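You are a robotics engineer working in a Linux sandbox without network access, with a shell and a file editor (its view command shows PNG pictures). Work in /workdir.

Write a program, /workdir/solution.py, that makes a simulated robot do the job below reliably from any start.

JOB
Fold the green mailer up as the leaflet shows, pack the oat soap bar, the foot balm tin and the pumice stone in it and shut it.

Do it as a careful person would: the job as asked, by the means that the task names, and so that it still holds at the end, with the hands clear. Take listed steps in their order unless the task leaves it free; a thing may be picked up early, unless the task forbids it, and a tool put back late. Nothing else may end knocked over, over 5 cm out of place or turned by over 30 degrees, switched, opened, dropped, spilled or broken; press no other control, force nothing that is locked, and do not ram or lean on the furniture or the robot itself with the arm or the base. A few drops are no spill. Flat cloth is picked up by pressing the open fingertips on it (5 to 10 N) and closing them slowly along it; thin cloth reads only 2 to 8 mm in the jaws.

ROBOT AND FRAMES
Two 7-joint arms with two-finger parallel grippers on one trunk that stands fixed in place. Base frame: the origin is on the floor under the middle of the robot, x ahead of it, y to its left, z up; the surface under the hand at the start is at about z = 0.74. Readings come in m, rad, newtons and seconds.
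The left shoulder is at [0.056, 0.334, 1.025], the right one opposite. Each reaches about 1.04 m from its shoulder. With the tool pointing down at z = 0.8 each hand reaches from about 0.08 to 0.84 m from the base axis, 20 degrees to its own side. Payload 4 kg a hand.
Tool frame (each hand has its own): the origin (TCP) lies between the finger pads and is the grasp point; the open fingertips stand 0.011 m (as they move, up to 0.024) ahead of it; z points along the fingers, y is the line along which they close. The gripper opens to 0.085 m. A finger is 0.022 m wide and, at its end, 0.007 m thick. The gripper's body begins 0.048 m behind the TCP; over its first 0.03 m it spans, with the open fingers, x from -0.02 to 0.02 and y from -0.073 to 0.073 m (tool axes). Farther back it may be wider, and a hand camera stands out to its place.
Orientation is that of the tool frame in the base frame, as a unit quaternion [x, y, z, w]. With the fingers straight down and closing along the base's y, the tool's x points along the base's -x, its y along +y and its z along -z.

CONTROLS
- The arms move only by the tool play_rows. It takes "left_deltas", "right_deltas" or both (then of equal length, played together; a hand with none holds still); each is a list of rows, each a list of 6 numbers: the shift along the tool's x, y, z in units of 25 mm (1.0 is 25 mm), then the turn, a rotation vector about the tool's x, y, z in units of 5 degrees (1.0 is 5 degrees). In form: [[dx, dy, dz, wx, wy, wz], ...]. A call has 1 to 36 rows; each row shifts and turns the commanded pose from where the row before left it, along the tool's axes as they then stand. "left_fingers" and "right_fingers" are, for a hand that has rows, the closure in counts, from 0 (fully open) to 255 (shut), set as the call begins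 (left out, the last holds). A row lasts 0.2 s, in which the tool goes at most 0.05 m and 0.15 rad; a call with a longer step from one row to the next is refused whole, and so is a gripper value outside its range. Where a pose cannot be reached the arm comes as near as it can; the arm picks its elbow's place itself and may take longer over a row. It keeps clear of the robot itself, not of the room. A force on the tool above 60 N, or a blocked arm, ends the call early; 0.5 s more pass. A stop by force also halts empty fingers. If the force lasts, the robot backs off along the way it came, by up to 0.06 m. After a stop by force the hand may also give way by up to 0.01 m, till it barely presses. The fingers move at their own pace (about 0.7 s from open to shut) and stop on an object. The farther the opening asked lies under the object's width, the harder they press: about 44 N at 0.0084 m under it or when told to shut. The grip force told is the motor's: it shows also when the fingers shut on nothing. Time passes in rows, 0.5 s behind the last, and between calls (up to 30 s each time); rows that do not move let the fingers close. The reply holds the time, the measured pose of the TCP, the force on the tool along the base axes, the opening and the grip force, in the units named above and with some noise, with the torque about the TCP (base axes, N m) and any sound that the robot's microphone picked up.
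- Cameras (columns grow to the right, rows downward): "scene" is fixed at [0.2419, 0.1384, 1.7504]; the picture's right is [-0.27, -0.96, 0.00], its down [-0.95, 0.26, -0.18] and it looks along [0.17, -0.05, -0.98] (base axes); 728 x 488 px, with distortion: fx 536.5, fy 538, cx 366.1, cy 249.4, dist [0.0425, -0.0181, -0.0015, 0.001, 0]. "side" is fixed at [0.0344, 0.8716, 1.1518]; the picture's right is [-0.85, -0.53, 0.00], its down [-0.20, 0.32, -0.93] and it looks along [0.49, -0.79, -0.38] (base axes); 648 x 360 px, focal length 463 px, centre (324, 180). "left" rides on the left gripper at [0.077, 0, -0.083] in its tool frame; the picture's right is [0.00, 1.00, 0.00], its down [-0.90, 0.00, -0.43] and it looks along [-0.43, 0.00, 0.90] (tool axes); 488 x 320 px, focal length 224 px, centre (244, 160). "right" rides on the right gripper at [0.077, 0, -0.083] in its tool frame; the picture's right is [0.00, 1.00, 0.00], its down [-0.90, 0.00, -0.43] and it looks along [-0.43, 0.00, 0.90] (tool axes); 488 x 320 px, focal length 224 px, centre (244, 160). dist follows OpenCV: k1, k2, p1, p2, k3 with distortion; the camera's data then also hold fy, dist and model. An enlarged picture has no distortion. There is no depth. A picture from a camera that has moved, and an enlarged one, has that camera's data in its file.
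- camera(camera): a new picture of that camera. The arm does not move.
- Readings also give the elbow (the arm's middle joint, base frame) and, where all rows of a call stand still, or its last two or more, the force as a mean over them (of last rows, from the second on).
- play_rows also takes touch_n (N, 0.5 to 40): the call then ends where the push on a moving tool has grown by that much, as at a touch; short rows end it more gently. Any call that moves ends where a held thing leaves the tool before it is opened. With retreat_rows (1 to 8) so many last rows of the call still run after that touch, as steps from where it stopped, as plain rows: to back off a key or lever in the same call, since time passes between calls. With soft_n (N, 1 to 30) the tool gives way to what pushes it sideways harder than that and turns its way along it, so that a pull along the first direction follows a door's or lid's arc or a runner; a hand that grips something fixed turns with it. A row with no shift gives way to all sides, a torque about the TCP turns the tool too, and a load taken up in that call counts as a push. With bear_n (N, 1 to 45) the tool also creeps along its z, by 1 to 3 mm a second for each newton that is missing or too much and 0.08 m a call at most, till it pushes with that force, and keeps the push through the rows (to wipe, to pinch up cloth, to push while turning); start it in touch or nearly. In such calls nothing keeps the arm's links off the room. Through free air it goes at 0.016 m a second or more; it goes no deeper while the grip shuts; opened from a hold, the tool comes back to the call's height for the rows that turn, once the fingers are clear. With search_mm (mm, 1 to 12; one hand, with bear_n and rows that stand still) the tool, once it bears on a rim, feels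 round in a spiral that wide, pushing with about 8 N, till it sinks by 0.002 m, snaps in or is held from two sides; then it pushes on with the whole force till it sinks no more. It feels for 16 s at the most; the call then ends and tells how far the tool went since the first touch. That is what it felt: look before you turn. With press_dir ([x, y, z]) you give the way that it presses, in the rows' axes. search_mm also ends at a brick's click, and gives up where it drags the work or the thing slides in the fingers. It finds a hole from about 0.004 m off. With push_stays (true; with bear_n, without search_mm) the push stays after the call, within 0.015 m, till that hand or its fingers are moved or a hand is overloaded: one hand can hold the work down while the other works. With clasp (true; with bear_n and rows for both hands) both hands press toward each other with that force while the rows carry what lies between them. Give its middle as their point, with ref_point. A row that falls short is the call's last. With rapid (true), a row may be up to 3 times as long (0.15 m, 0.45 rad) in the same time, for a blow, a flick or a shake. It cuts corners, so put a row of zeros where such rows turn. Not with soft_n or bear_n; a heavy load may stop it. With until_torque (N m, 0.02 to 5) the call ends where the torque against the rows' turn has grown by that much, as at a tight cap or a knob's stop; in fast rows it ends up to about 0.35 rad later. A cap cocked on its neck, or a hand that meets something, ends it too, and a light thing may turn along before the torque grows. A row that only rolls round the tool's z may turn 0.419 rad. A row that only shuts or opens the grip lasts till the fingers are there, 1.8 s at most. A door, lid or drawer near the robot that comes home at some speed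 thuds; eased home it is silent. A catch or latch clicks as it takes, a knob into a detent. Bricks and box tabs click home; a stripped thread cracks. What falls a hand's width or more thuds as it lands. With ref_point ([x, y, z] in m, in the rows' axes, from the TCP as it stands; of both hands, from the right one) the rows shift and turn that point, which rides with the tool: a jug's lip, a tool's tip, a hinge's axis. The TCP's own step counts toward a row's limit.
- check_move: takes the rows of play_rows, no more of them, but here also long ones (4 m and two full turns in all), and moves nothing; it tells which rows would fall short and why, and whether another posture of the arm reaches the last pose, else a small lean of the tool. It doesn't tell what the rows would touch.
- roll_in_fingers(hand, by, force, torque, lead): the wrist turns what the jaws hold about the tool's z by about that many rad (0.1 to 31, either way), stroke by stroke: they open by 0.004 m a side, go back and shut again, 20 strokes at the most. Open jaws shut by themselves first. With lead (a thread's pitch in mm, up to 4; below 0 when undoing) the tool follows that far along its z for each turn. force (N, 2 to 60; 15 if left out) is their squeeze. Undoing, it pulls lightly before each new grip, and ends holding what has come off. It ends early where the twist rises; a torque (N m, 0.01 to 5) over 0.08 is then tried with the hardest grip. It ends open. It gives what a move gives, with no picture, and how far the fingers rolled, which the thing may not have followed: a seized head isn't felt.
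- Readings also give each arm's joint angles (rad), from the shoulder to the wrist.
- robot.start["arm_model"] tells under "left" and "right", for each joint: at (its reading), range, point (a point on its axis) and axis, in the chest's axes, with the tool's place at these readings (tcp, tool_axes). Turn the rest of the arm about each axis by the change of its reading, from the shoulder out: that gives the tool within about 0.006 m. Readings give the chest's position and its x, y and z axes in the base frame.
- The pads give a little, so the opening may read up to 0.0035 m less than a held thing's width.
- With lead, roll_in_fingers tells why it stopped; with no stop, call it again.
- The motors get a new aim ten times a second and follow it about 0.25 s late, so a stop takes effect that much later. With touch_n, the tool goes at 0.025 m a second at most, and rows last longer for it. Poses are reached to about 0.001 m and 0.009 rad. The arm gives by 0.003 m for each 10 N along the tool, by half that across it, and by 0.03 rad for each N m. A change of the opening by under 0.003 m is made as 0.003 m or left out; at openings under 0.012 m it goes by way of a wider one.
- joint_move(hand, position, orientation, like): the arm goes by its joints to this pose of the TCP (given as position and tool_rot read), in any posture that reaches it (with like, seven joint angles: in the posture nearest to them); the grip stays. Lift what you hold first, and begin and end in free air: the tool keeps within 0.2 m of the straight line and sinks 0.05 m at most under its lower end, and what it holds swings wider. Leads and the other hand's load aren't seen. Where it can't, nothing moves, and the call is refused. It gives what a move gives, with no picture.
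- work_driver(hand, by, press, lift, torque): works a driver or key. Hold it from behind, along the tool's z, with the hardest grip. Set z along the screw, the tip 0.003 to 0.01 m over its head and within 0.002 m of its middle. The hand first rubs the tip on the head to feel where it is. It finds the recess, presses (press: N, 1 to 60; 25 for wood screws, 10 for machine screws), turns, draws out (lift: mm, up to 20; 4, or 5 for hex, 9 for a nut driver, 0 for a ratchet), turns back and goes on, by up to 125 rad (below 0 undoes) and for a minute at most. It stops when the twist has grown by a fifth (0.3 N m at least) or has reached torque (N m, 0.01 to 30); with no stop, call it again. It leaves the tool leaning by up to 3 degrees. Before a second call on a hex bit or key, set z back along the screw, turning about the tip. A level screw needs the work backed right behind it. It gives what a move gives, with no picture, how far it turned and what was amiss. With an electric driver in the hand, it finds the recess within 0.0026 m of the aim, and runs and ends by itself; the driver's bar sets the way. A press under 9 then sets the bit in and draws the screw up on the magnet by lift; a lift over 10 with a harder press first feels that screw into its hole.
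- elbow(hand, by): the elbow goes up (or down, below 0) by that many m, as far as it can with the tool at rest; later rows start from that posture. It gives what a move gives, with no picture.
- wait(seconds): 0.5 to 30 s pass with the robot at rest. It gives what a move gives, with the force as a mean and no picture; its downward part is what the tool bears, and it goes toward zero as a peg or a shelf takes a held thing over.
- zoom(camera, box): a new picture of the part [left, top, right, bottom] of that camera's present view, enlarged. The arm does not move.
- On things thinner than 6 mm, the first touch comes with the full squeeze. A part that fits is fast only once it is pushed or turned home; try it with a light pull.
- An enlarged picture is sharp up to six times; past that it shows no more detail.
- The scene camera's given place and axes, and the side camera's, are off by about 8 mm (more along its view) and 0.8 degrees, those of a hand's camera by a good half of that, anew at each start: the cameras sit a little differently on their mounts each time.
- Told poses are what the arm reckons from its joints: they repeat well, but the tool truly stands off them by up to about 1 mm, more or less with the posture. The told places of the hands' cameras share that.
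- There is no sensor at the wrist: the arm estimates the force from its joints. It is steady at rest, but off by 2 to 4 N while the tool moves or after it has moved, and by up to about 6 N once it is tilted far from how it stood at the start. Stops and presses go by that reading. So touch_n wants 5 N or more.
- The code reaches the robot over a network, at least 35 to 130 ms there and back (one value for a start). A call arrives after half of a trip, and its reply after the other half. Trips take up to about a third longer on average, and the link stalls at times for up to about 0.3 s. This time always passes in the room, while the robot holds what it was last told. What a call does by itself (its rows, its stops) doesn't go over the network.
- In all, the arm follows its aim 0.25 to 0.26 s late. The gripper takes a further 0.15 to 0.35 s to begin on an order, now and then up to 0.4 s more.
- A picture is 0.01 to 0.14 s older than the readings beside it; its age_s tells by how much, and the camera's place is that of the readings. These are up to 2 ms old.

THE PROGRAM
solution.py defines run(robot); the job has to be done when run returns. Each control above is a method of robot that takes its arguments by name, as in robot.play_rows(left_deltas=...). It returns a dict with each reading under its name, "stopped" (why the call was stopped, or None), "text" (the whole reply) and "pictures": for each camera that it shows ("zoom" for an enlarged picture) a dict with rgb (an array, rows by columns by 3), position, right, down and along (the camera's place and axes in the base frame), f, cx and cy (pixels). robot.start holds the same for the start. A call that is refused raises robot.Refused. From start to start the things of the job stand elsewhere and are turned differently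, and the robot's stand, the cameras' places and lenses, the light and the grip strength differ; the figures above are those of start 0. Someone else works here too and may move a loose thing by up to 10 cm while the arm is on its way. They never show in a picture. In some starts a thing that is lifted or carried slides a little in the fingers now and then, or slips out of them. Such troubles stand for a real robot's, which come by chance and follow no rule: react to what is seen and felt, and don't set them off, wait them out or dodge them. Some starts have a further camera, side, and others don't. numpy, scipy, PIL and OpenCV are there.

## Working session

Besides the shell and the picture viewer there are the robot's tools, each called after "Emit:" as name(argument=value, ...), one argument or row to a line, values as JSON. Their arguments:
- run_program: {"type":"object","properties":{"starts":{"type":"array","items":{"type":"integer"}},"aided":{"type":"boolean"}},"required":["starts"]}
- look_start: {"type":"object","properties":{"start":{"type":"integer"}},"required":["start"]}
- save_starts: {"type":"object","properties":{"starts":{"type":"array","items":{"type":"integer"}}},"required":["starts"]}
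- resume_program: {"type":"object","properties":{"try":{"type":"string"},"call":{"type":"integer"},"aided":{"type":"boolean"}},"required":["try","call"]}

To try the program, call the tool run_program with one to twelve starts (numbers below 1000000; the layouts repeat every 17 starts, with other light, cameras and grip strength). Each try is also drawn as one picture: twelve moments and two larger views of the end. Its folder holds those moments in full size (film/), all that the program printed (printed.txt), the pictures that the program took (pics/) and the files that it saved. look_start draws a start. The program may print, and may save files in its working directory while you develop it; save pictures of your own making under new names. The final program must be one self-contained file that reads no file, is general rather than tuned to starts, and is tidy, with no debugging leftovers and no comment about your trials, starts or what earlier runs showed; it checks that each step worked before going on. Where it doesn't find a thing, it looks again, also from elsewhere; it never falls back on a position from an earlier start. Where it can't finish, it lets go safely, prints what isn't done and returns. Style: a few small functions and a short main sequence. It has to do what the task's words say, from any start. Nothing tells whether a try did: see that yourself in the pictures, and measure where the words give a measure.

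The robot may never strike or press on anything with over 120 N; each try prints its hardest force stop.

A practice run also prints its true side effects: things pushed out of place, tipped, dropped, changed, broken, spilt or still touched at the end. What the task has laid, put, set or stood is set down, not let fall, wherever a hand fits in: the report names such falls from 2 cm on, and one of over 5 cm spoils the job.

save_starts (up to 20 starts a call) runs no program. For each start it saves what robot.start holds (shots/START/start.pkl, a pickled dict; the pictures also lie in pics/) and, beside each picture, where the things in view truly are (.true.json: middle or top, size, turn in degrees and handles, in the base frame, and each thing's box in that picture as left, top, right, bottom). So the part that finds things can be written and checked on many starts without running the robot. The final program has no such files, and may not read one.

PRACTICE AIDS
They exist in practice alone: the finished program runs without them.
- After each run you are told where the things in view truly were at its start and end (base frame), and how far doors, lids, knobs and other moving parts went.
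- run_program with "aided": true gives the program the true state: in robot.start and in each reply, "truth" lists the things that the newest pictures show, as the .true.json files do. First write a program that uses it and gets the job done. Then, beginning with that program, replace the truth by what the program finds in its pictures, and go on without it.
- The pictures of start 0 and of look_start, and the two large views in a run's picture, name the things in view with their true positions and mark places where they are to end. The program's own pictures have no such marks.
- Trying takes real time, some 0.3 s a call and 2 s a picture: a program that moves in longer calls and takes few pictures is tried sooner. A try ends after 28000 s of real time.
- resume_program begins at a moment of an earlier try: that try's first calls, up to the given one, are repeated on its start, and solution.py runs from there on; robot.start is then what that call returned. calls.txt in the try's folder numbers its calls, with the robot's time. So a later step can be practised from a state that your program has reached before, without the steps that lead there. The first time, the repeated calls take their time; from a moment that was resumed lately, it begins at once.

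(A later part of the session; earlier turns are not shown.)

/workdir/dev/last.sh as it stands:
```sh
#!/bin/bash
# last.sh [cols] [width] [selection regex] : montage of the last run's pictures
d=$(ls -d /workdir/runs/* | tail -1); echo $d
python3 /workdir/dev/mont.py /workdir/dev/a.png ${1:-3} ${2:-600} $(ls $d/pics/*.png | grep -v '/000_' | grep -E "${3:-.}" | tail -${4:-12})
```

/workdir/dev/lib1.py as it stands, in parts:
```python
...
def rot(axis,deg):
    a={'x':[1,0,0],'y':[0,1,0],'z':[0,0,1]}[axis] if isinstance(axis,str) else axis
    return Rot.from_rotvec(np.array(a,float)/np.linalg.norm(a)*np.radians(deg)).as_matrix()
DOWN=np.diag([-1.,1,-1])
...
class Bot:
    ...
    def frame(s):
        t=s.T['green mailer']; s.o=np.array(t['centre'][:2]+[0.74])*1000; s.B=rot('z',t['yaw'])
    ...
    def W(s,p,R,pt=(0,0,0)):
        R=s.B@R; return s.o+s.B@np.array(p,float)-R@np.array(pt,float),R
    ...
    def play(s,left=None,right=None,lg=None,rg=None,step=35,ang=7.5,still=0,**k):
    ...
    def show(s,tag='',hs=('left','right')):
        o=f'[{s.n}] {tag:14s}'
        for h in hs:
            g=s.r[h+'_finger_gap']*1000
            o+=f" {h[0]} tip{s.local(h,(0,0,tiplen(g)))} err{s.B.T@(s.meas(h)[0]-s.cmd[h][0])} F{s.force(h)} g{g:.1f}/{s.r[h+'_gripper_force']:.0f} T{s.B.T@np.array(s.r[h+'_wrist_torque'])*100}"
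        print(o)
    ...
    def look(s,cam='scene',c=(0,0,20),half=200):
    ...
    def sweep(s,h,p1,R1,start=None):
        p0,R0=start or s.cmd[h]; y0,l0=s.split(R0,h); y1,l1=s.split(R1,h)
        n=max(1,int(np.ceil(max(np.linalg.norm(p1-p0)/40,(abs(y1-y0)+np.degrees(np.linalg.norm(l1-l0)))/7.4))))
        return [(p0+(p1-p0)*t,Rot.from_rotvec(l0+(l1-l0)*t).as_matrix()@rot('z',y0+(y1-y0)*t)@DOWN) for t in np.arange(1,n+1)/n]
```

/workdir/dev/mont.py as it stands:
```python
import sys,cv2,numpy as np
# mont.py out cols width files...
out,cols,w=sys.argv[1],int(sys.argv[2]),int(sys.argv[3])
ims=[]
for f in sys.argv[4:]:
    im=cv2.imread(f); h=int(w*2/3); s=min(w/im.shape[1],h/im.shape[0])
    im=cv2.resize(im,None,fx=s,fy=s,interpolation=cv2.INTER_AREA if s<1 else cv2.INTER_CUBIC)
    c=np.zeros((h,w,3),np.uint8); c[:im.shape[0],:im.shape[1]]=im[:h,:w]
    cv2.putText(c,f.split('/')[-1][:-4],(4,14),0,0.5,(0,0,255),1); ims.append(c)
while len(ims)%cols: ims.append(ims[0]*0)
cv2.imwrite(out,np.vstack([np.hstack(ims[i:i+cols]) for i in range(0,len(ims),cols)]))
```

Emit:
run_program(
  starts=[0],
  aided=true,
)

```text
start 0: the program ran to its end; ended at 40 s after 22 calls; force stops 0; side effects: gift mailer is still touched; picture: runs/009_start0/film.png
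truly, at the start (base frame, m): green mailer middle [0.405, 0.232, 0.741], turned -72.0 degrees; oat soap bar middle [0.469, -0.124, 0.755], turned 89.0 degrees; green mailer inside top [0.409, 0.233, 0.743], turned -72.0 degrees; foot balm tin middle [0.391, -0.122, 0.754], turned 89.0 degrees; pumice stone middle [0.313, -0.12, 0.755], turned 89.0 degrees; green mailer left lid wing middle [0.533, 0.376, 0.741], turned to 0.0 degrees (shut 90.0, open 0.0); green mailer left back ear middle [0.45, 0.361, 0.741], turned to 0.0 degrees (shut 90.0, open 0.0); green mailer lid middle [0.562, 0.282, 0.741], turned to -0.0 degrees (shut 90.0, open 0.0); gift tray middle [0.391, -0.122, 0.746], turned 89.0 degrees; green mailer back wall middle [0.485, 0.258, 0.741], turned to -0.0 degrees (shut 90.0, open 0.0); green mailer tuck flap middle [0.636, 0.306, 0.741], turned to -0.0 degrees (shut 90.0, open 0.0); green mailer left outer wall middle [0.37, 0.344, 0.741], turned to -0.0 degrees (shut 90.0, open 0.0); green mailer left wall top middle [0.36, 0.375, 0.741], turned to 0.0 degrees (shut 90.0, open 0.0); green mailer right inner wall middle [0.461, 0.059, 0.741], turned to 0.0 degrees (shut 90.0, open 0.0); green mailer left inner wall middle [0.35, 0.405, 0.741], turned to 0.0 degrees (shut 90.0, open 0.0); green mailer right lid wing middle [0.592, 0.189, 0.741], turned to 0.0 degrees (shut 90.0, open 0.0)
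truly, at the end (base frame, m): green mailer middle [0.407, 0.233, 0.741], turned -72.0 degrees; oat soap bar middle [0.469, -0.124, 0.755], turned 89.0 degrees; green mailer inside top [0.411, 0.234, 0.743], turned -72.0 degrees; foot balm tin middle [0.391, -0.122, 0.754], turned 89.0 degrees; pumice stone middle [0.313, -0.12, 0.755], turned 89.0 degrees; green mailer front wall middle [0.329, 0.208, 0.742], turned to 0.2 degrees (shut 90.0, open 0.0); green mailer back wall middle [0.486, 0.258, 0.742], turned to 0.0 degrees (shut 90.0, open 0.0); green mailer right front ear middle [0.363, 0.104, 0.742], turned to -0.0 degrees (shut 90.0, open 0.0); green mailer right outer wall middle [0.443, 0.121, 0.742], turned to 0.0 degrees (shut 90.0, open 0.0); green mailer right back ear middle [0.518, 0.154, 0.742], turned to 0.0 degrees (shut 90.0, open 0.0); green mailer right wall top middle [0.453, 0.09, 0.742], turned to -0.0 degrees (shut 90.0, open 0.0); green mailer left outer wall middle [0.371, 0.345, 0.742], turned to 0.0 degrees (shut 90.0, open 0.0); green mailer left back ear middle [0.452, 0.361, 0.742], turned to 0.0 degrees (shut 90.0, open 0.0); green mailer lid middle [0.564, 0.283, 0.742], turned to -0.0 degrees (shut 90.0, open 0.0); green mailer left front ear middle [0.296, 0.311, 0.742], turned to -0.0 degrees (shut 90.0, open 0.0); green mailer right inner wall middle [0.463, 0.06, 0.742], turned to -0.0 degrees (shut 90.0, open 0.0)
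truly, parts that move: green mailer left lid wing turns from 90 (shut) to 0 (open) degrees: 0 at the start, 0 to 0 on the way, 0 at the end; green mailer left back ear turns from 90 (shut) to 0 (open) degrees: 0 at the start, 0 to 0 on the way, 0 at the end; green mailer lid turns from 90 (shut) to 0 (open) degrees: -0 at the start, -0 to -0 on the way, -0 at the end; green mailer back wall turns from 90 (shut) to 0 (open) degrees: -0 at the start, -0 to -0 on the way, 0 at the end; green mailer tuck flap turns from 90 (shut) to 0 (open) degrees: -0 at the start, -0 to -0 on the way, -0 at the end; green mailer left outer wall turns from 90 (shut) to 0 (open) degrees: -0 at the start, -0 to -0 on the way, 0 at the end; green mailer left wall top turns from 90 (shut) to 0 (open) degrees: 0 at the start, 0 to 0 on the way, 0 at the end; green mailer right inner wall turns from 90 (shut) to 0 (open) degrees: 0 at the start, 0 to 0 on the way, -0 at the end
.8  22.   16. ]
[5] R y -120.0     l tip[30.4 20.2  3.2] err[0.2 0.2 4.2] F[-3.3  2.6 11.1] g0.0/35 T[-62.5 -17.6 -36. ] r tip[  29.9 -119.4   -0.3] err[-0.1  0.6  0.7] F[0.9 0.1 1.4] g0.0/35 T[-3.9 13.9 15. ]
[6] R y -119.0     l tip[30.4 20.2  3.2] err[0.2 0.2 4.2] F[-3.3  2.6 11.1] g0.0/36 T[-60.9 -19.1 -35. ] r tip[  29.9 -119.3   -0.3] err[-0.1 -0.3  0.7] F[0.8 0.1 1.1] g0.0/35 T[-4.2 12.9 15. ]
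[7] R y -118.0     l tip[30.4 20.2  3.2] err[0.2 0.2 4.2] F[-3.3  2.7 11.1] g0.0/36 T[-62.5 -17.6 -36. ] r tip[  29.6 -118.1   -0.5] err[-0.4 -0.   0.5] F[ 0.5 -0.2  0.9] g0.0/36 T[ 9.7 10.5 13. ]
[8] R y -117.0     l tip[30.4 20.2  3.2] err[0.2 0.2 4.2] F[-3.4  2.7 11.1] g0.0/35 T[-64.7 -17.9 -38. ] r tip[  29.8 -117.8   -0.1] err[-0.2 -0.7  0.9] F[ 0.9 -2.3  1.4] g0.0/35 T[ 3.7  8.3 14. ]
[9] R y -116.0     l tip[30.4 20.3  3.2] err[0.3 0.3 4.2] F[-3.3  2.8 11. ] g0.0/35 T[-62.8 -18.5 -35. ] r tip[  29.9 -117.7   -0.1] err[-0.1 -1.5  0.9] F[ 0.6 -3.8  1.7] g0.0/35 T[-0.   6.3 14. ]
       BOX [0. 0. 1.] yaw-72.0 tilt0
[11] R -115 1       l tip[30.4 20.4  3.2] err[0.3 0.4 4.2] F[-3.2  3.  10.9] g0.0/35 T[-63.7 -18.2 -36. ] r tip[  29.9 -117.5    0.3] err[-0.1 -2.3 -0.7] F[ 0.3 -3.6  0.5] g0.0/35 T[ 1.8  8.9 14. ]
       BOX [0.3 1.  1. ] yaw-72.0 tilt0
[13] R -114 3       l tip[30.4 20.9  3.3] err[0.2 0.8 4.3] F[-3.2  3.6 10.7] g0.0/35 T[-64.1 -19.1 -40. ] r tip[  29.8 -116.6    2.3] err[-0.3 -2.4 -0.7] F[ 0.1 -3.4 -0.3] g0.0/36 T[-4.4  2.5  9. ]
       BOX [0.3 1.  1. ] yaw-72.0 tilt0, front wall=2
[15] R -113 6       l tip[30.3 21.4  3.2] err[0.2 1.4 4.2] F[-3.3  4.3 10.3] g0.0/35 T[-59.9 -25.8 -38. ] r tip[  30.  -115.3    5.9] err[-0.  -2.1 -0.1] F[-0.1 -2.8 -1.2] g0.0/35 T[-1.5 -4.8 16. ]
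       BOX [-0.3  2.2  1. ] yaw-72.0 tilt0, front wall=6
[17] R -111 10      l tip[30.4 21.5  3.2] err[0.2 1.5 4.2] F[-3.3  4.4 10.3] g0.0/35 T[-61.5 -27.3 -36. ] r tip[  30.2 -110.9   10.7] err[0.2 0.1 0.7] F[0.4 0.8 0.9] g0.0/35 T[-3.5  8.5 10. ]
       BOX [-0.3  2.2  1. ] yaw-72.0 tilt0
[19] R -108 16      l tip[30.4 21.5  3.2] err[0.2 1.5 4.2] F[-3.4  4.4 10.3] g0.0/35 T[-61.8 -28.3 -37. ] r tip[  30.1 -108.7   17.1] err[ 0.1 -0.6  1.1] F[ 0.8  1.  -0.1] g0.0/36 T[-23.8  17.2   4. ]
       BOX [-0.3  2.2  1. ] yaw-72.0 tilt0
[21] R -103 24      l tip[30.4 21.5  3.2] err[0.2 1.5 4.2] F[-3.3  4.4 10.3] g0.0/35 T[-60.2 -26.7 -36. ] r tip[  29.9 -103.4   24.6] err[-0.1 -0.4  0.6] F[ 0.9  0.5 -0.3] g0.0/36 T[-15.9   9.4   7. ]
       BOX [-0.3  2.2  1. ] yaw-72.0 tilt0
```

```bash
cd /workdir; dev/last.sh 3 500;  head -12 $(ls -d runs/* | tail -1)/printed.txt
```

```text
/workdir/runs/009_start0
[2] L press        l tip[30.4 20.2  3.2] err[0.2 0.2 4.2] F[-3.4  2.4 11.1] g0.0/35 T[-64.7 -17.9 -33. ]
[3] R above        r tip[  30.1 -124.2   10.9] err[0.1 0.8 0.9] F[2.2 1.5 0.9] g0.0/35 T[-25.5  25.1  17. ]
[4] R down         r tip[  30.  -124.9   -0.2] err[-0.   0.1  0.8] F[1.  0.8 1.3] g0.0/35 T[-12.8  22.   16. ]
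[5] R y -120.0     l tip[30.4 20.2  3.2] err[0.2 0.2 4.2] F[-3.3  2.6 11.1] g0.0/35 T[-62.5 -17.6 -36. ] r tip[  29.9 -119.4   -0.3] err[-0.1  0.6  0.7] F[0.9 0.1 1.4] g0.0/35 T[-3.9 13.9 15. ]
[6] R y -119.0     l tip[30.4 20.2  3.2] err[0.2 0.2 4.2] F[-3.3  2.6 11.1] g0.0/36 T[-60.9 -19.1 -35. ] r tip[  29.9 -119.3   -0.3] err[-0.1 -0.3  0.7] F[0.8 0.1 1.1] g0.0/35 T[-4.2 12.9 15. ]
[7] R y -118.0     l tip[30.4 20.2  3.2] err[0.2 0.2 4.2] F[-3.3  2.7 11.1] g0.0/36 T[-62.5 -17.6 -36. ] r tip[  29.6 -118.1   -0.5] err[-0.4 -0.   0.5] F[ 0.5 -0.2  0.9] g0.0/36 T[ 9.7 10.5 13. ]
[8] R y -117.0     l tip[30.4 20.2  3.2] err[0.2 0.2 4.2] F[-3.4  2.7 11.1] g0.0/35 T[-64.7 -17.9 -38. ] r tip[  29.8 -117.8   -0.1] err[-0.2 -0.7  0.9] F[ 0.9 -2.3  1.4] g0.0/35 T[ 3.7  8.3 14. ]
[9] R y -116.0     l tip[30.4 20.3  3.2] err[0.3 0.3 4.2] F[-3.3  2.8 11. ] g0.0/35 T[-62.8 -18.5 -35. ] r tip[  29.9 -117.7   -0.1] err[-0.1 -1.5  0.9] F[ 0.6 -3.8  1.7] g0.0/35 T[-0.   6.3 14. ]
       BOX [0. 0. 1.] yaw-72.0 tilt0
[11] R -115 1       l tip[30.4 20.4  3.2] err[0.3 0.4 4.2] F[-3.2  3.  10.9] g0.0/35 T[-63.7 -18.2 -36. ] r tip[  29.9 -117.5    0.3] err[-0.1 -2.3 -0.7] F[ 0.3 -3.6  0.5] g0.0/35 T[ 1.8  8.9 14. ]
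       BOX [0.3 1.  1. ] yaw-72.0 tilt0
[13] R -114 3       l tip[30.4 20.9  3.3] err[0.2 0.8 4.3] F[-3.2  3.6 10.7] g0.0/35 T[-64.1 -19.1 -40. ] r tip[  29.8 -116.6    2.3] err[-0.3 -2.4 -0.7] F[ 0.1 -3.4 -0.3] g0.0/36 T[-4.4  2.5  9. ]
```

View /workdir/dev/a.png

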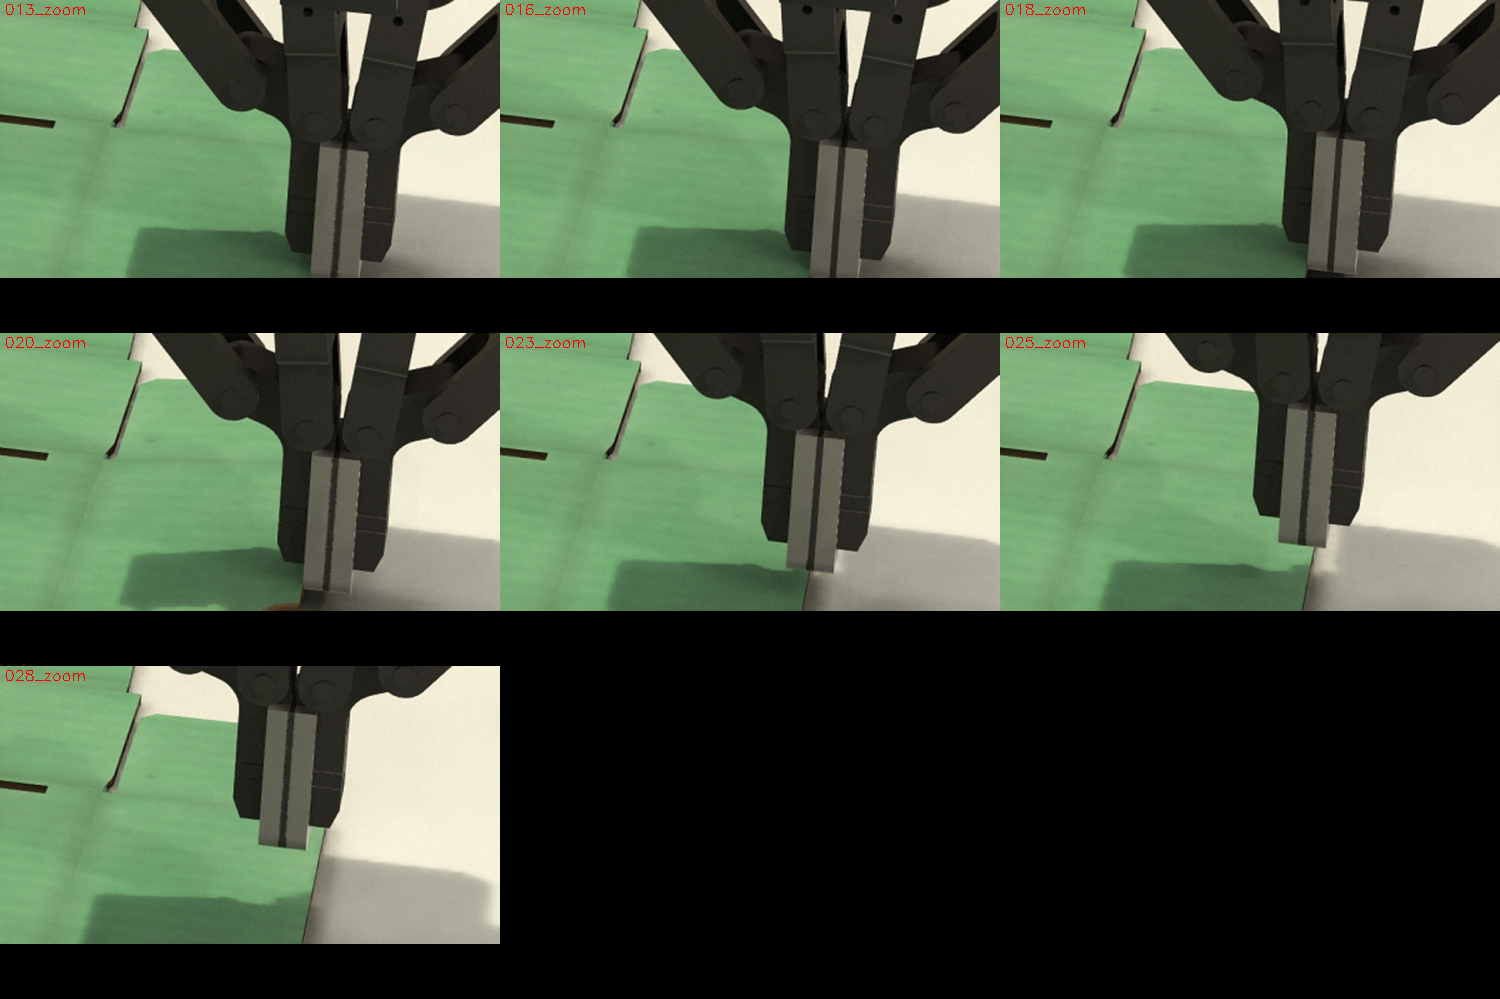

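```bash
cd /workdir; cat > dev/e4.py <<'EOF'
def run(robot):
    b=Bot(robot); b.frame(); H=['right']
    tip=(0,0,24.2)
    RL=rot('y',-25)@rot('z',270)@DOWN
    b.play(left=b.sweep('left',*b.W((30,35,150),RL,tip))+[b.W((30,35,15),RL,tip)],lg=0,step=45)
    b.play(left=[b.W((30,35,-5),RL,tip)],step=3,still=3); b.show('L press',['left'])
    def P(y,z,th): return b.W((30,y,z),rot('x',th)@DOWN,(0,-42.5,11))
    b.play(right=b.sweep('right',*P(-120,200,3))+[P(-120,10,3)],rg=85); b.show('R above',H)
    b.play(right=[P(-120,-1,3)],step=3,still=3); b.show('R down',H)
    b.play(right=[P(-108,-1,3)],step=3,still=3); b.show('R in')
    b.look('side',(30,-90,20),80)
    def arc(a,th,pre): 
        r=58-pre; return P(-54-r*np.cos(np.radians(a)),r*np.sin(np.radians(a)),th)
    b.play(right=[arc(1,5,5),arc(3,12,5.5),arc(5,20,6),arc(8,28,6),arc(12,35,6),arc(16,40,6)],still=3); b.show('R roll'); b.look('side',(30,-90,20),80)
    for a in (25,35,45,60,75,90):
        b.play(right=[arc(a,40,8)],step=4,still=3); b.show(f'R {a}',H); b.look('side',(30,-70,30),100)
EOF
cat dev/lib1.py dev/e4.py > solution.py
```

```text
(no output)
```

Emit:
run_program(
  starts=[0],
  aided=true,
)

```text
start 0: the program ran to its end; ended at 35 s after 20 calls; force stops 0; side effects: gift mailer is still touched; picture: runs/010_start0/film.png
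truly, at the start (base frame, m): green mailer middle [0.405, 0.232, 0.741], turned -72.0 degrees; oat soap bar middle [0.469, -0.124, 0.755], turned 89.0 degrees; green mailer inside top [0.409, 0.233, 0.743], turned -72.0 degrees; foot balm tin middle [0.391, -0.122, 0.754], turned 89.0 degrees; pumice stone middle [0.313, -0.12, 0.755], turned 89.0 degrees; green mailer left lid wing middle [0.533, 0.376, 0.741], turned to 0.0 degrees (shut 90.0, open 0.0); green mailer left back ear middle [0.45, 0.361, 0.741], turned to 0.0 degrees (shut 90.0, open 0.0); green mailer lid middle [0.562, 0.282, 0.741], turned to -0.0 degrees (shut 90.0, open 0.0); gift tray middle [0.391, -0.122, 0.746], turned 89.0 degrees; green mailer back wall middle [0.485, 0.258, 0.741], turned to -0.0 degrees (shut 90.0, open 0.0); green mailer tuck flap middle [0.636, 0.306, 0.741], turned to -0.0 degrees (shut 90.0, open 0.0); green mailer left outer wall middle [0.37, 0.344, 0.741], turned to -0.0 degrees (shut 90.0, open 0.0); green mailer left wall top middle [0.36, 0.375, 0.741], turned to 0.0 degrees (shut 90.0, open 0.0); green mailer right inner wall middle [0.461, 0.059, 0.741], turned to 0.0 degrees (shut 90.0, open 0.0); green mailer left inner wall middle [0.35, 0.405, 0.741], turned to 0.0 degrees (shut 90.0, open 0.0); green mailer right lid wing middle [0.592, 0.189, 0.741], turned to 0.0 degrees (shut 90.0, open 0.0)
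truly, at the end (base frame, m): green mailer middle [0.409, 0.234, 0.741], turned -72.0 degrees; oat soap bar middle [0.469, -0.124, 0.755], turned 89.0 degrees; green mailer inside top [0.413, 0.235, 0.743], turned -72.0 degrees; foot balm tin middle [0.391, -0.122, 0.754], turned 89.0 degrees; pumice stone middle [0.313, -0.12, 0.755], turned 89.0 degrees; green mailer back wall middle [0.488, 0.259, 0.742], turned to 0.0 degrees (shut 90.0, open 0.0); green mailer right back ear middle [0.519, 0.155, 0.742], turned to 0.0 degrees (shut 90.0, open 0.0); green mailer front wall middle [0.33, 0.208, 0.742], turned to 0.0 degrees (shut 90.0, open 0.0); green mailer right outer wall middle [0.444, 0.122, 0.742], turned to 0.0 degrees (shut 90.0, open 0.0); green mailer right front ear middle [0.364, 0.105, 0.742], turned to 0.0 degrees (shut 90.0, open 0.0); green mailer lid middle [0.565, 0.283, 0.742], turned to -0.0 degrees (shut 90.0, open 0.0); green mailer right wall top middle [0.454, 0.091, 0.742], turned to -0.0 degrees (shut 90.0, open 0.0); green mailer left back ear middle [0.454, 0.362, 0.742], turned to 0.0 degrees (shut 90.0, open 0.0); green mailer left outer wall middle [0.373, 0.346, 0.741], turned to -0.0 degrees (shut 90.0, open 0.0); green mailer right lid wing middle [0.596, 0.19, 0.742], turned to 0.0 degrees (shut 90.0, open 0.0); green mailer right inner wall middle [0.464, 0.06, 0.742], turned to -0.0 degrees (shut 90.0, open 0.0)
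truly, parts that move: green mailer left lid wing turns from 90 (shut) to 0 (open) degrees: 0 at the start, 0 to 0 on the way, 0 at the end; green mailer left back ear turns from 90 (shut) to 0 (open) degrees: 0 at the start, 0 to 0 on the way, 0 at the end; green mailer lid turns from 90 (shut) to 0 (open) degrees: -0 at the start, -0 to -0 on the way, -0 at the end; green mailer back wall turns from 90 (shut) to 0 (open) degrees: -0 at the start, -0 to -0 on the way, 0 at the end; green mailer tuck flap turns from 90 (shut) to 0 (open) degrees: -0 at the start, -0 to -0 on the way, -0 at the end; green mailer left outer wall turns from 90 (shut) to 0 (open) degrees: -0 at the start, -0 to -0 on the way, -0 at the end; green mailer left wall top turns from 90 (shut) to 0 (open) degrees: 0 at the start, 0 to 0 on the way, 0 at the end; green mailer right inner wall turns from 90 (shut) to 0 (open) degrees: 0 at the start, 0 to 0 on the way, -0 at the end
[2] L press        l tip[30.6 35.4  3. ] err[0.4 0.3 8. ] F[-3.9  1.2 19.6] g0.0/35 T[-66.5 -23.6 -27. ]
[3] R above        r tip[ 29.7 -78.3  12.5] err[-0.3 -0.7  0.2] F[ 1.  -0.   0.2] g85.2/0 T[-9.1 30.3 16. ]
[4] R down         r tip[ 29.8 -77.8   2.3] err[-0.2 -0.2  1. ] F[1.3 0.4 0.3] g85.2/0 T[-17.   31.8   8. ]
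[5] R in           l tip[30.7 35.5  3. ] err[0.5 0.4 8. ] F[-3.8  1.5 19.6] g0.0/36 T[-63.7 -24.5 -31. ] r tip[ 30.1 -68.8   1.8] err[ 0.1 -3.1  0.5] F[ 1.5 -4.7  2.3] g85.2/0 T[-20.3   2.4   4. ]
       BOX [0. 0. 1.] yaw-72.0 tilt0
[7] R roll         l tip[30.5 37.6  2.8] err[0.3 2.4 7.8] F[-3.5  4.1 18.7] g0.0/35 T[-60.5 -24.5 -32. ] r tip[ 29.6 -70.4  41.9] err[-0.4  1.1  0.2] F[0.1 0.5 0.6] g85.2/0 T[-15.   18.5 -14. ]
       BOX [-0.7  4.4  1. ] yaw-72.0 tilt0
[9] R 25           r tip[ 30.2 -66.9  48.8] err[ 0.2 -0.1  0.3] F[0.9 1.1 1. ] g85.2/0 T[-29.3  29.5 -16. ]
       BOX [-0.7  4.4  1. ] yaw-72.0 tilt0
[11] R 35           r tip[ 30.  -62.8  55.8] err[ 0.  -0.3 -0.2] F[1.4 1.3 1.1] g85.2/0 T[-30.6  25.7 -10. ]
       BOX [-0.7  4.4  1. ] yaw-72.0 tilt0
[13] R 45           r tip[ 29.9 -56.5  63. ] err[-0.1  0.3  0.3] F[0.1 1.5 0.7] g85.2/0 T[-33.1  27.6   0. ]
       BOX [-0.7  4.4  1. ] yaw-72.0 tilt0
[15] R 60           r tip[ 29.6 -46.3  71.2] err[-0.4  0.2  0.6] F[-0.2  1.2  1.3] g85.2/0 T[-22.6  21.  -15. ]
       BOX [-0.7  4.4  1. ] yaw-72.0 tilt0
[17] R 75           r tip[ 30.  -34.   76.3] err[-0.   0.4  0.7] F[-0.3  0.7  1.8] g85.2/0 T[-40.3  18.4  -7. ]
       BOX [-0.7  4.4  1. ] yaw-72.0 tilt0
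[19] R 90           r tip[ 30.3 -21.4  77.9] err[0.3 0.1 0.6] F[0.7 1.1 1.4] g85.2/0 T[-23.6  21.3 -16. ]
       BOX [-0.7  4.4  1. ] yaw-72.0 tilt0
```

```bash
cd /workdir; dev/last.sh 3 500;  head -7 $(ls -d runs/* | tail -1)/printed.txt
```

```text
/workdir/runs/010_start0
[2] L press        l tip[30.6 35.4  3. ] err[0.4 0.3 8. ] F[-3.9  1.2 19.6] g0.0/35 T[-66.5 -23.6 -27. ]
[3] R above        r tip[ 29.7 -78.3  12.5] err[-0.3 -0.7  0.2] F[ 1.  -0.   0.2] g85.2/0 T[-9.1 30.3 16. ]
[4] R down         r tip[ 29.8 -77.8   2.3] err[-0.2 -0.2  1. ] F[1.3 0.4 0.3] g85.2/0 T[-17.   31.8   8. ]
[5] R in           l tip[30.7 35.5  3. ] err[0.5 0.4 8. ] F[-3.8  1.5 19.6] g0.0/36 T[-63.7 -24.5 -31. ] r tip[ 30.1 -68.8   1.8] err[ 0.1 -3.1  0.5] F[ 1.5 -4.7  2.3] g85.2/0 T[-20.3   2.4   4. ]
       BOX [0. 0. 1.] yaw-72.0 tilt0
[7] R roll         l tip[30.5 37.6  2.8] err[0.3 2.4 7.8] F[-3.5  4.1 18.7] g0.0/35 T[-60.5 -24.5 -32. ] r tip[ 29.6 -70.4  41.9] err[-0.4  1.1  0.2] F[0.1 0.5 0.6] g85.2/0 T[-15.   18.5 -14. ]
       BOX [-0.7  4.4  1. ] yaw-72.0 tilt0
```

View /workdir/dev/a.png

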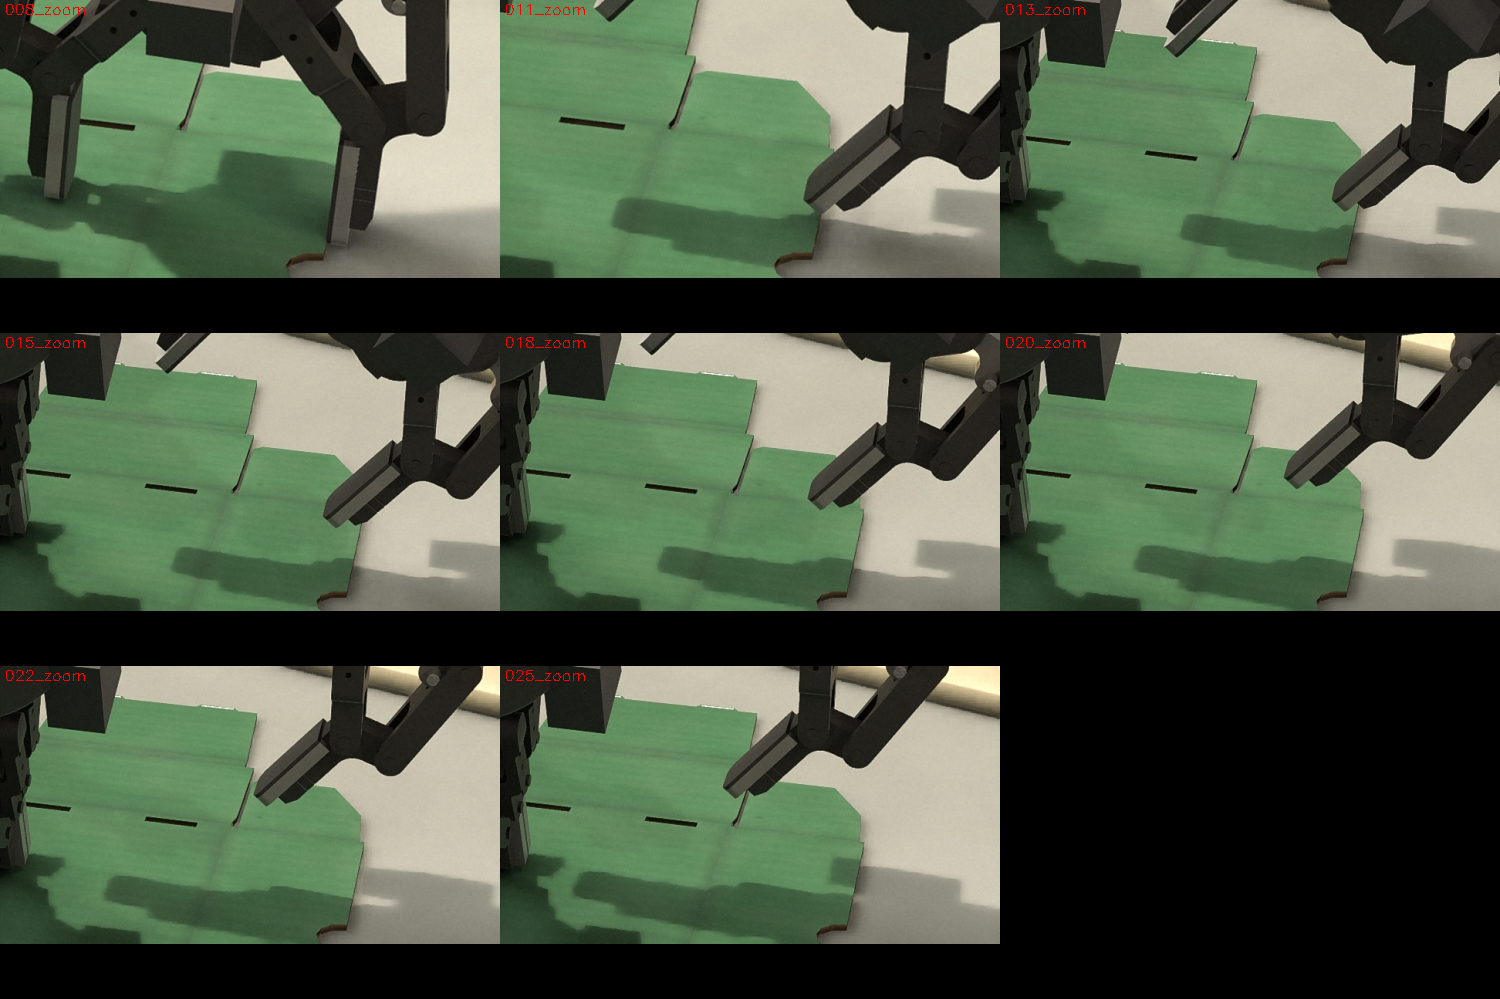

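```bash
cd /workdir; cat > dev/e5.py <<'EOF'
def run(robot):
    b=Bot(robot); b.frame(); H=['right']
    tip=(0,0,24.2)
    RL=rot('y',-25)@rot('z',270)@DOWN
    RR=DOWN
    b.play(left=b.sweep('left',*b.W((30,20,150),RL,tip))+[b.W((30,20,15),RL,tip)],lg=0,step=45)
    b.play(left=[b.W((30,20,-7),RL,tip)],step=3,still=3); b.show('L press',['left'])
    b.play(right=b.sweep('right',*b.W((30,-100,200),RR,tip))+[b.W((30,-100,10),RR,tip)],rg=0)
    b.play(right=[b.W((30,-100,-2),RR,tip)],step=3,still=3); b.show('R card',H)
    b.play(right=[b.W((30,-100,10),RR,tip),b.W((30,-125,10),RR,tip),b.W((30,-125,-4),RR,tip)],step=4,still=3); b.show('R table',H)
    b.play(right=[b.W((30,-125,-1),RR,tip),b.W((30,-107,-1),RR,tip)],step=3,still=3); b.show('R in')
    b.look('side',(30,-100,10),60)
    def arc(a,pre): 
        r=58-pre; return b.W((30,-54-6.5-r*np.cos(np.radians(a)),r*np.sin(np.radians(a))),RR,tip)
    for a in (3,6,10,15,20,30,40,50):
        b.play(right=[arc(a,12)],step=3,still=3); b.show(f'R {a}'); b.look('side',(30,-100,10),60)
EOF
cat dev/lib1.py dev/e5.py > solution.py
```

```text
(no output)
```

Emit:
run_program(
  starts=[0],
  aided=true,
)

```text
start 0: the program ran to its end; ended at 40 s after 23 calls; force stops 0; side effects: gift mailer is still touched; picture: runs/011_start0/film.png
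truly, at the start (base frame, m): green mailer middle [0.405, 0.232, 0.741], turned -72.0 degrees; oat soap bar middle [0.469, -0.124, 0.755], turned 89.0 degrees; green mailer inside top [0.409, 0.233, 0.743], turned -72.0 degrees; foot balm tin middle [0.391, -0.122, 0.754], turned 89.0 degrees; pumice stone middle [0.313, -0.12, 0.755], turned 89.0 degrees; green mailer left lid wing middle [0.533, 0.376, 0.741], turned to 0.0 degrees (shut 90.0, open 0.0); green mailer left back ear middle [0.45, 0.361, 0.741], turned to 0.0 degrees (shut 90.0, open 0.0); green mailer lid middle [0.562, 0.282, 0.741], turned to -0.0 degrees (shut 90.0, open 0.0); gift tray middle [0.391, -0.122, 0.746], turned 89.0 degrees; green mailer back wall middle [0.485, 0.258, 0.741], turned to -0.0 degrees (shut 90.0, open 0.0); green mailer tuck flap middle [0.636, 0.306, 0.741], turned to -0.0 degrees (shut 90.0, open 0.0); green mailer left outer wall middle [0.37, 0.344, 0.741], turned to -0.0 degrees (shut 90.0, open 0.0); green mailer left wall top middle [0.36, 0.375, 0.741], turned to 0.0 degrees (shut 90.0, open 0.0); green mailer right inner wall middle [0.461, 0.059, 0.741], turned to 0.0 degrees (shut 90.0, open 0.0); green mailer left inner wall middle [0.35, 0.405, 0.741], turned to 0.0 degrees (shut 90.0, open 0.0); green mailer right lid wing middle [0.592, 0.189, 0.741], turned to 0.0 degrees (shut 90.0, open 0.0)
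truly, at the end (base frame, m): green mailer middle [0.41, 0.234, 0.741], turned -72.0 degrees; oat soap bar middle [0.469, -0.124, 0.755], turned 89.0 degrees; green mailer inside top [0.414, 0.235, 0.743], turned -72.0 degrees; foot balm tin middle [0.391, -0.122, 0.754], turned 89.0 degrees; pumice stone middle [0.313, -0.12, 0.755], turned 89.0 degrees; green mailer front wall middle [0.331, 0.209, 0.742], turned to 0.0 degrees (shut 90.0, open 0.0); green mailer back wall middle [0.489, 0.259, 0.742], turned to 0.0 degrees (shut 90.0, open 0.0); green mailer right front ear middle [0.365, 0.106, 0.742], turned to 0.0 degrees (shut 90.0, open 0.0); green mailer right outer wall middle [0.445, 0.122, 0.742], turned to 0.1 degrees (shut 90.0, open 0.0); green mailer right back ear middle [0.521, 0.155, 0.742], turned to 0.0 degrees (shut 90.0, open 0.0); green mailer right wall top middle [0.455, 0.091, 0.742], turned to -0.0 degrees (shut 90.0, open 0.0); green mailer left outer wall middle [0.374, 0.346, 0.742], turned to 0.0 degrees (shut 90.0, open 0.0); green mailer left back ear middle [0.455, 0.362, 0.742], turned to 0.0 degrees (shut 90.0, open 0.0); green mailer lid middle [0.566, 0.284, 0.742], turned to -0.0 degrees (shut 90.0, open 0.0); green mailer left front ear middle [0.299, 0.313, 0.742], turned to 0.0 degrees (shut 90.0, open 0.0); green mailer right inner wall middle [0.465, 0.061, 0.742], turned to -0.0 degrees (shut 90.0, open 0.0)
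truly, parts that move: green mailer left lid wing turns from 90 (shut) to 0 (open) degrees: 0 at the start, 0 to 0 on the way, 0 at the end; green mailer left back ear turns from 90 (shut) to 0 (open) degrees: 0 at the start, 0 to 0 on the way, 0 at the end; green mailer lid turns from 90 (shut) to 0 (open) degrees: -0 at the start, -0 to -0 on the way, -0 at the end; green mailer back wall turns from 90 (shut) to 0 (open) degrees: -0 at the start, -0 to -0 on the way, 0 at the end; green mailer tuck flap turns from 90 (shut) to 0 (open) degrees: -0 at the start, -0 to -0 on the way, -0 at the end; green mailer left outer wall turns from 90 (shut) to 0 (open) degrees: -0 at the start, -0 to -0 on the way, 0 at the end; green mailer left wall top turns from 90 (shut) to 0 (open) degrees: 0 at the start, 0 to 0 on the way, 0 at the end; green mailer right inner wall turns from 90 (shut) to 0 (open) degrees: 0 at the start, 0 to 0 on the way, -0 at the end
d         r tip[  30.  -100.1    2.6] err[ 0.  -0.1  4.6] F[ 2.1 -1.5  7.4] g0.0/34 T[-5.1  6.9 17. ]
[5] R table        r tip[  29.9 -125.5   -0.3] err[-0.1 -0.5  3.7] F[ 2.  -0.9  6.8] g0.0/34 T[-24.8  11.2  19. ]
[6] R in           l tip[29.8 22.   2.7] err[-0.4  1.9  9.7] F[-5.5  3.5 23.6] g0.0/35 T[-67.1 -28.7 -35. ] r tip[  29.5 -113.9   -0.5] err[-0.6 -6.6  0.5] F[ 1.9 -8.9  3.7] g0.0/34 T[-27.  14.   3.]
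       BOX [-0.   3.2  1. ] yaw-72.0 tilt0
[8] R 3            l tip[29.9 22.1  2.7] err[-0.3  2.   9.7] F[-5.4  3.5 23.3] g0.0/36 T[-70.  -27.7 -32. ] r tip[  29.5 -114.     0.4] err[-0.6 -7.1 -2. ] F[ 1.5 -8.9  0.1] g0.0/34 T[-29.3  23.2   5. ]
       BOX [-0.   3.2  1. ] yaw-72.0 tilt0, front wall=1
[10] R 6            l tip[29.9 22.2  2.7] err[-0.3  2.1  9.7] F[-5.3  3.6 23.3] g0.0/36 T[-67.8 -27.4 -30. ] r tip[  29.6 -113.7    3. ] err[-0.5 -7.  -1.8] F[ 1.6 -8.6 -0.7] g0.0/34 T[-25.8  30.5  20. ]
       BOX [-0.   3.2  1. ] yaw-72.0 tilt0, front wall=3
[12] R 10           l tip[30.  22.2  2.7] err[-0.2  2.   9.7] F[-5.3  3.6 23.3] g0.0/35 T[-68.1 -28.3 -31. ] r tip[  29.6 -113.4    5.5] err[-0.5 -7.2 -2.5] F[ 1.8 -8.5 -0.8] g0.0/34 T[-27.   20.4  19. ]
       BOX [-0.   3.2  1. ] yaw-72.0 tilt0, front wall=6
[14] R 15           l tip[30.  22.3  2.7] err[-0.2  2.1  9.7] F[-5.2  3.7 23.3] g0.0/35 T[-67.8 -27.4 -30. ] r tip[  29.7 -112.9    9. ] err[-0.4 -7.5 -2.9] F[ 1.2 -8.3 -1.5] g0.0/34 T[-13.4  10.7   5. ]
       BOX [-0.   3.2  1. ] yaw-72.0 tilt0, front wall=10
[16] R 20           l tip[29.9 22.4  2.7] err[-0.2  2.3  9.7] F[-5.1  3.9 23.3] g0.0/35 T[-67.1 -28.7 -30. ] r tip[  30.  -112.    13.6] err[-0.1 -7.9 -2.1] F[ 1.3 -8.6 -1.6] g0.0/33 T[-13.1  17.9   6. ]
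       BOX [-0.   3.2  1. ] yaw-72.0 tilt0, front wall=14
[18] R 30           l tip[29.8 23.5  3. ] err[-0.4  3.3 10. ] F[-4.6  4.9 23.1] g0.0/35 T[-64.  -31.8 -36. ] r tip[  29.6 -100.9   23.8] err[-0.4 -0.5  0.8] F[ 1.6  0.1 -0.9] g0.0/34 T[-10.   24.3  14. ]
       BOX [-0.4  5.4  1. ] yaw-72.0 tilt0
[20] R 40           l tip[29.8 23.4  3. ] err[-0.3  3.2 10. ] F[-4.4  5.1 23.3] g0.0/36 T[-63.6 -30.8 -36. ] r tip[ 29.7 -96.4  30.2] err[-0.3 -0.6  0.6] F[ 2.3  0.5 -0.7] g0.0/34 T[-13.2  27.4   7. ]
       BOX [-0.4  5.4  1. ] yaw-72.0 tilt0
[22] R 50           l tip[29.8 23.4  3. ] err[-0.3  3.2 10. ] F[-4.3  5.1 23.2] g0.0/35 T[-62.4 -30.2 -33. ] r tip[ 30.1 -90.8  35.9] err[ 0.1 -0.7  0.7] F[ 1.6  1.3 -1.6] g0.0/34 T[-36.9  22.5  14. ]
       BOX [-0.4  5.4  1. ] yaw-72.0 tilt0
```

```bash
cd /workdir; dev/last.sh 3 500;  head -7 $(ls -d runs/* | tail -1)/printed.txt
```

```text
/workdir/runs/011_start0
[2] L press        l tip[30.3 20.2  2.8] err[0.1 0.1 9.8] F[-5.1  0.8 24.7] g0.0/35 T[-70.9 -30.6 -25. ]
[4] R card         r tip[  30.  -100.1    2.6] err[ 0.  -0.1  4.6] F[ 2.1 -1.5  7.4] g0.0/34 T[-5.1  6.9 17. ]
[5] R table        r tip[  29.9 -125.5   -0.3] err[-0.1 -0.5  3.7] F[ 2.  -0.9  6.8] g0.0/34 T[-24.8  11.2  19. ]
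[6] R in           l tip[29.8 22.   2.7] err[-0.4  1.9  9.7] F[-5.5  3.5 23.6] g0.0/35 T[-67.1 -28.7 -35. ] r tip[  29.5 -113.9   -0.5] err[-0.6 -6.6  0.5] F[ 1.9 -8.9  3.7] g0.0/34 T[-27.  14.   3.]
       BOX [-0.   3.2  1. ] yaw-72.0 tilt0
[8] R 3            l tip[29.9 22.1  2.7] err[-0.3  2.   9.7] F[-5.4  3.5 23.3] g0.0/36 T[-70.  -27.7 -32. ] r tip[  29.5 -114.     0.4] err[-0.6 -7.1 -2. ] F[ 1.5 -8.9  0.1] g0.0/34 T[-29.3  23.2   5. ]
       BOX [-0.   3.2  1. ] yaw-72.0 tilt0, front wall=1
```

View /workdir/dev/a.png

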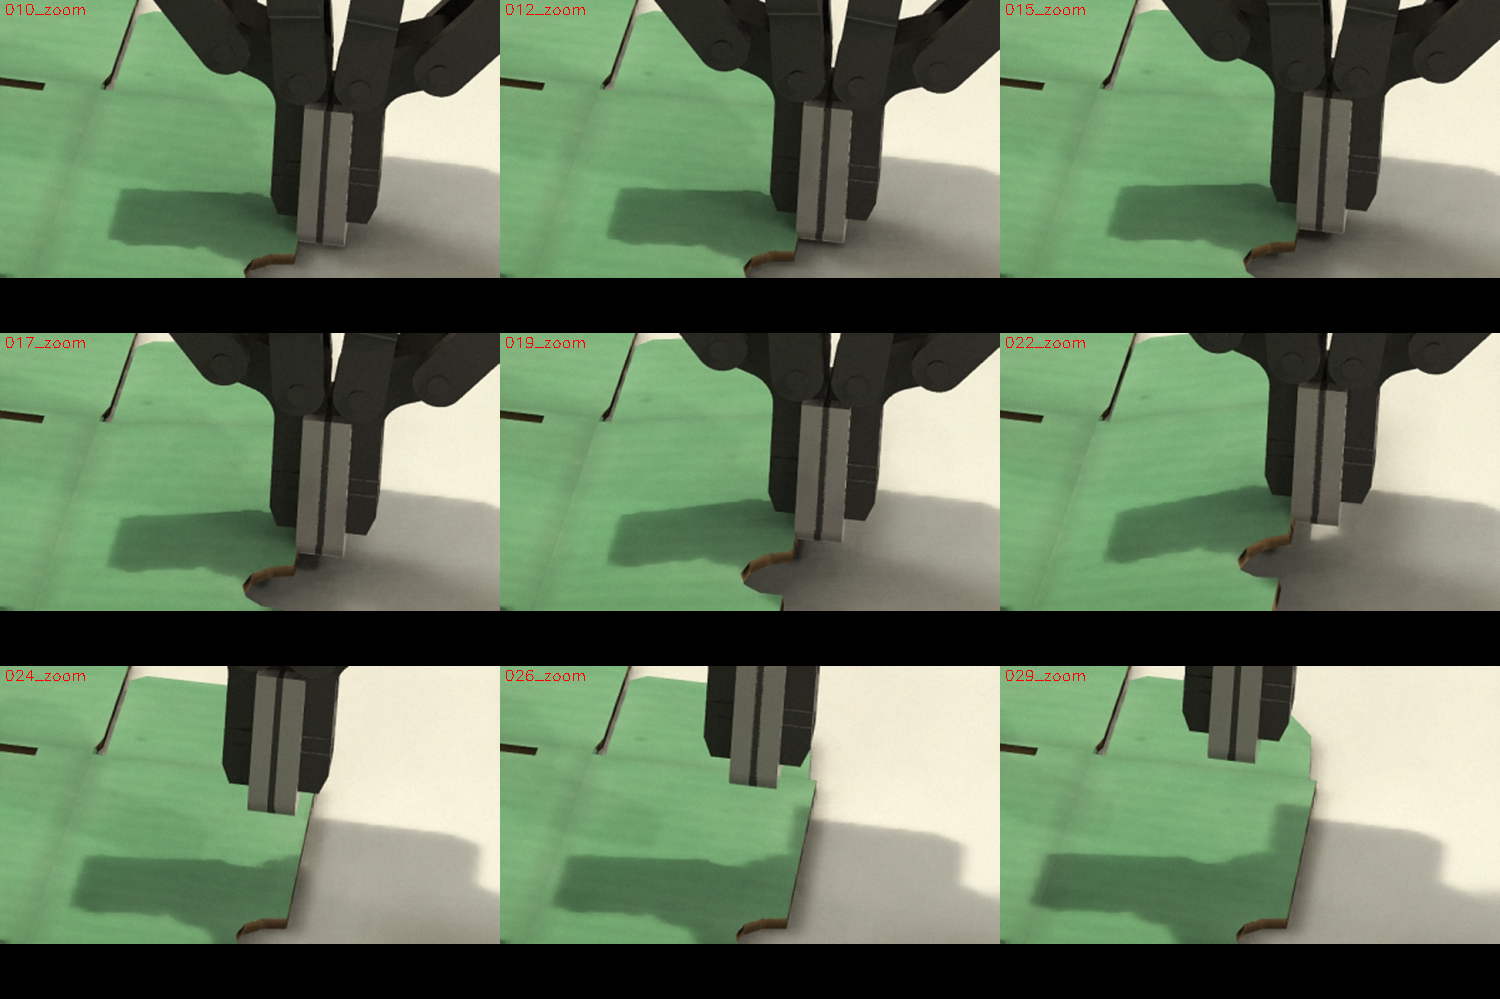

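```bash
cd /workdir; cat > dev/e6.py <<'EOF'
def run(robot):
    b=Bot(robot); b.frame(); H=['right']
    tip=(0,0,24.2)
    RL=rot('y',-30)@rot('z',270)@DOWN
    b.play(left=b.sweep('left',*b.W((25,40,150),RL,tip))+[b.W((25,40,15),RL,tip)],lg=0,step=45)
    b.play(left=[b.W((25,40,-7),RL,tip)],step=3,still=3); b.show('L press',['left'])
    # reference: the pad's tip corner on the -x_b side
    def P(y,z,th,ro,yaw=0): return b.W((20,y,z),rot('z',yaw)@rot('x',th)@rot('y',ro)@DOWN,(9,-42.5,11))
    b.play(right=b.sweep('right',*P(-120,200,4,0))+[P(-120,10,4,0)],rg=85)
    b.play(right=[P(-120,-2,4,0)],step=3,still=3); b.show('R down',H)
    b.play(right=[P(-101,-1,4,0,-2)],step=3,still=3); b.show('R in',H)
    b.look('side',(30,-90,20),80)
    def arc(a,pre,th,ro,yaw=0): 
        r=58-pre; return P(-54-r*np.cos(np.radians(a)),r*np.sin(np.radians(a)),th,ro,yaw)
    b.play(right=[arc(6,11,4,0,-2),arc(10,11,4,8,-2),arc(14,11,4,20,-2)],step=3,ang=5,still=3); b.show('R roll',H); b.look('side',(30,-90,20),80)
    b.play(right=[arc(15,11,20,20,0),arc(17,11,40,20,3)],step=3,ang=5,still=3); b.show('R tilt',H); b.look('side',(30,-90,20),80)
    for a in (25,35,45,60):
        b.play(right=[arc(a,14,45,20,3)],step=4,still=3); b.show(f'R {a}',H); b.look('side',(30,-70,30),100)
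    b.play(right=[P(-125,25,45,20,3)],step=8,still=3); b.show(f'R off',H); b.look('side',(30,-70,30),100)
EOF
cat dev/lib1.py dev/e6.py > solution.py; python3 -m pip list 2>/dev/null | head -40
```

```text
(no output)
```

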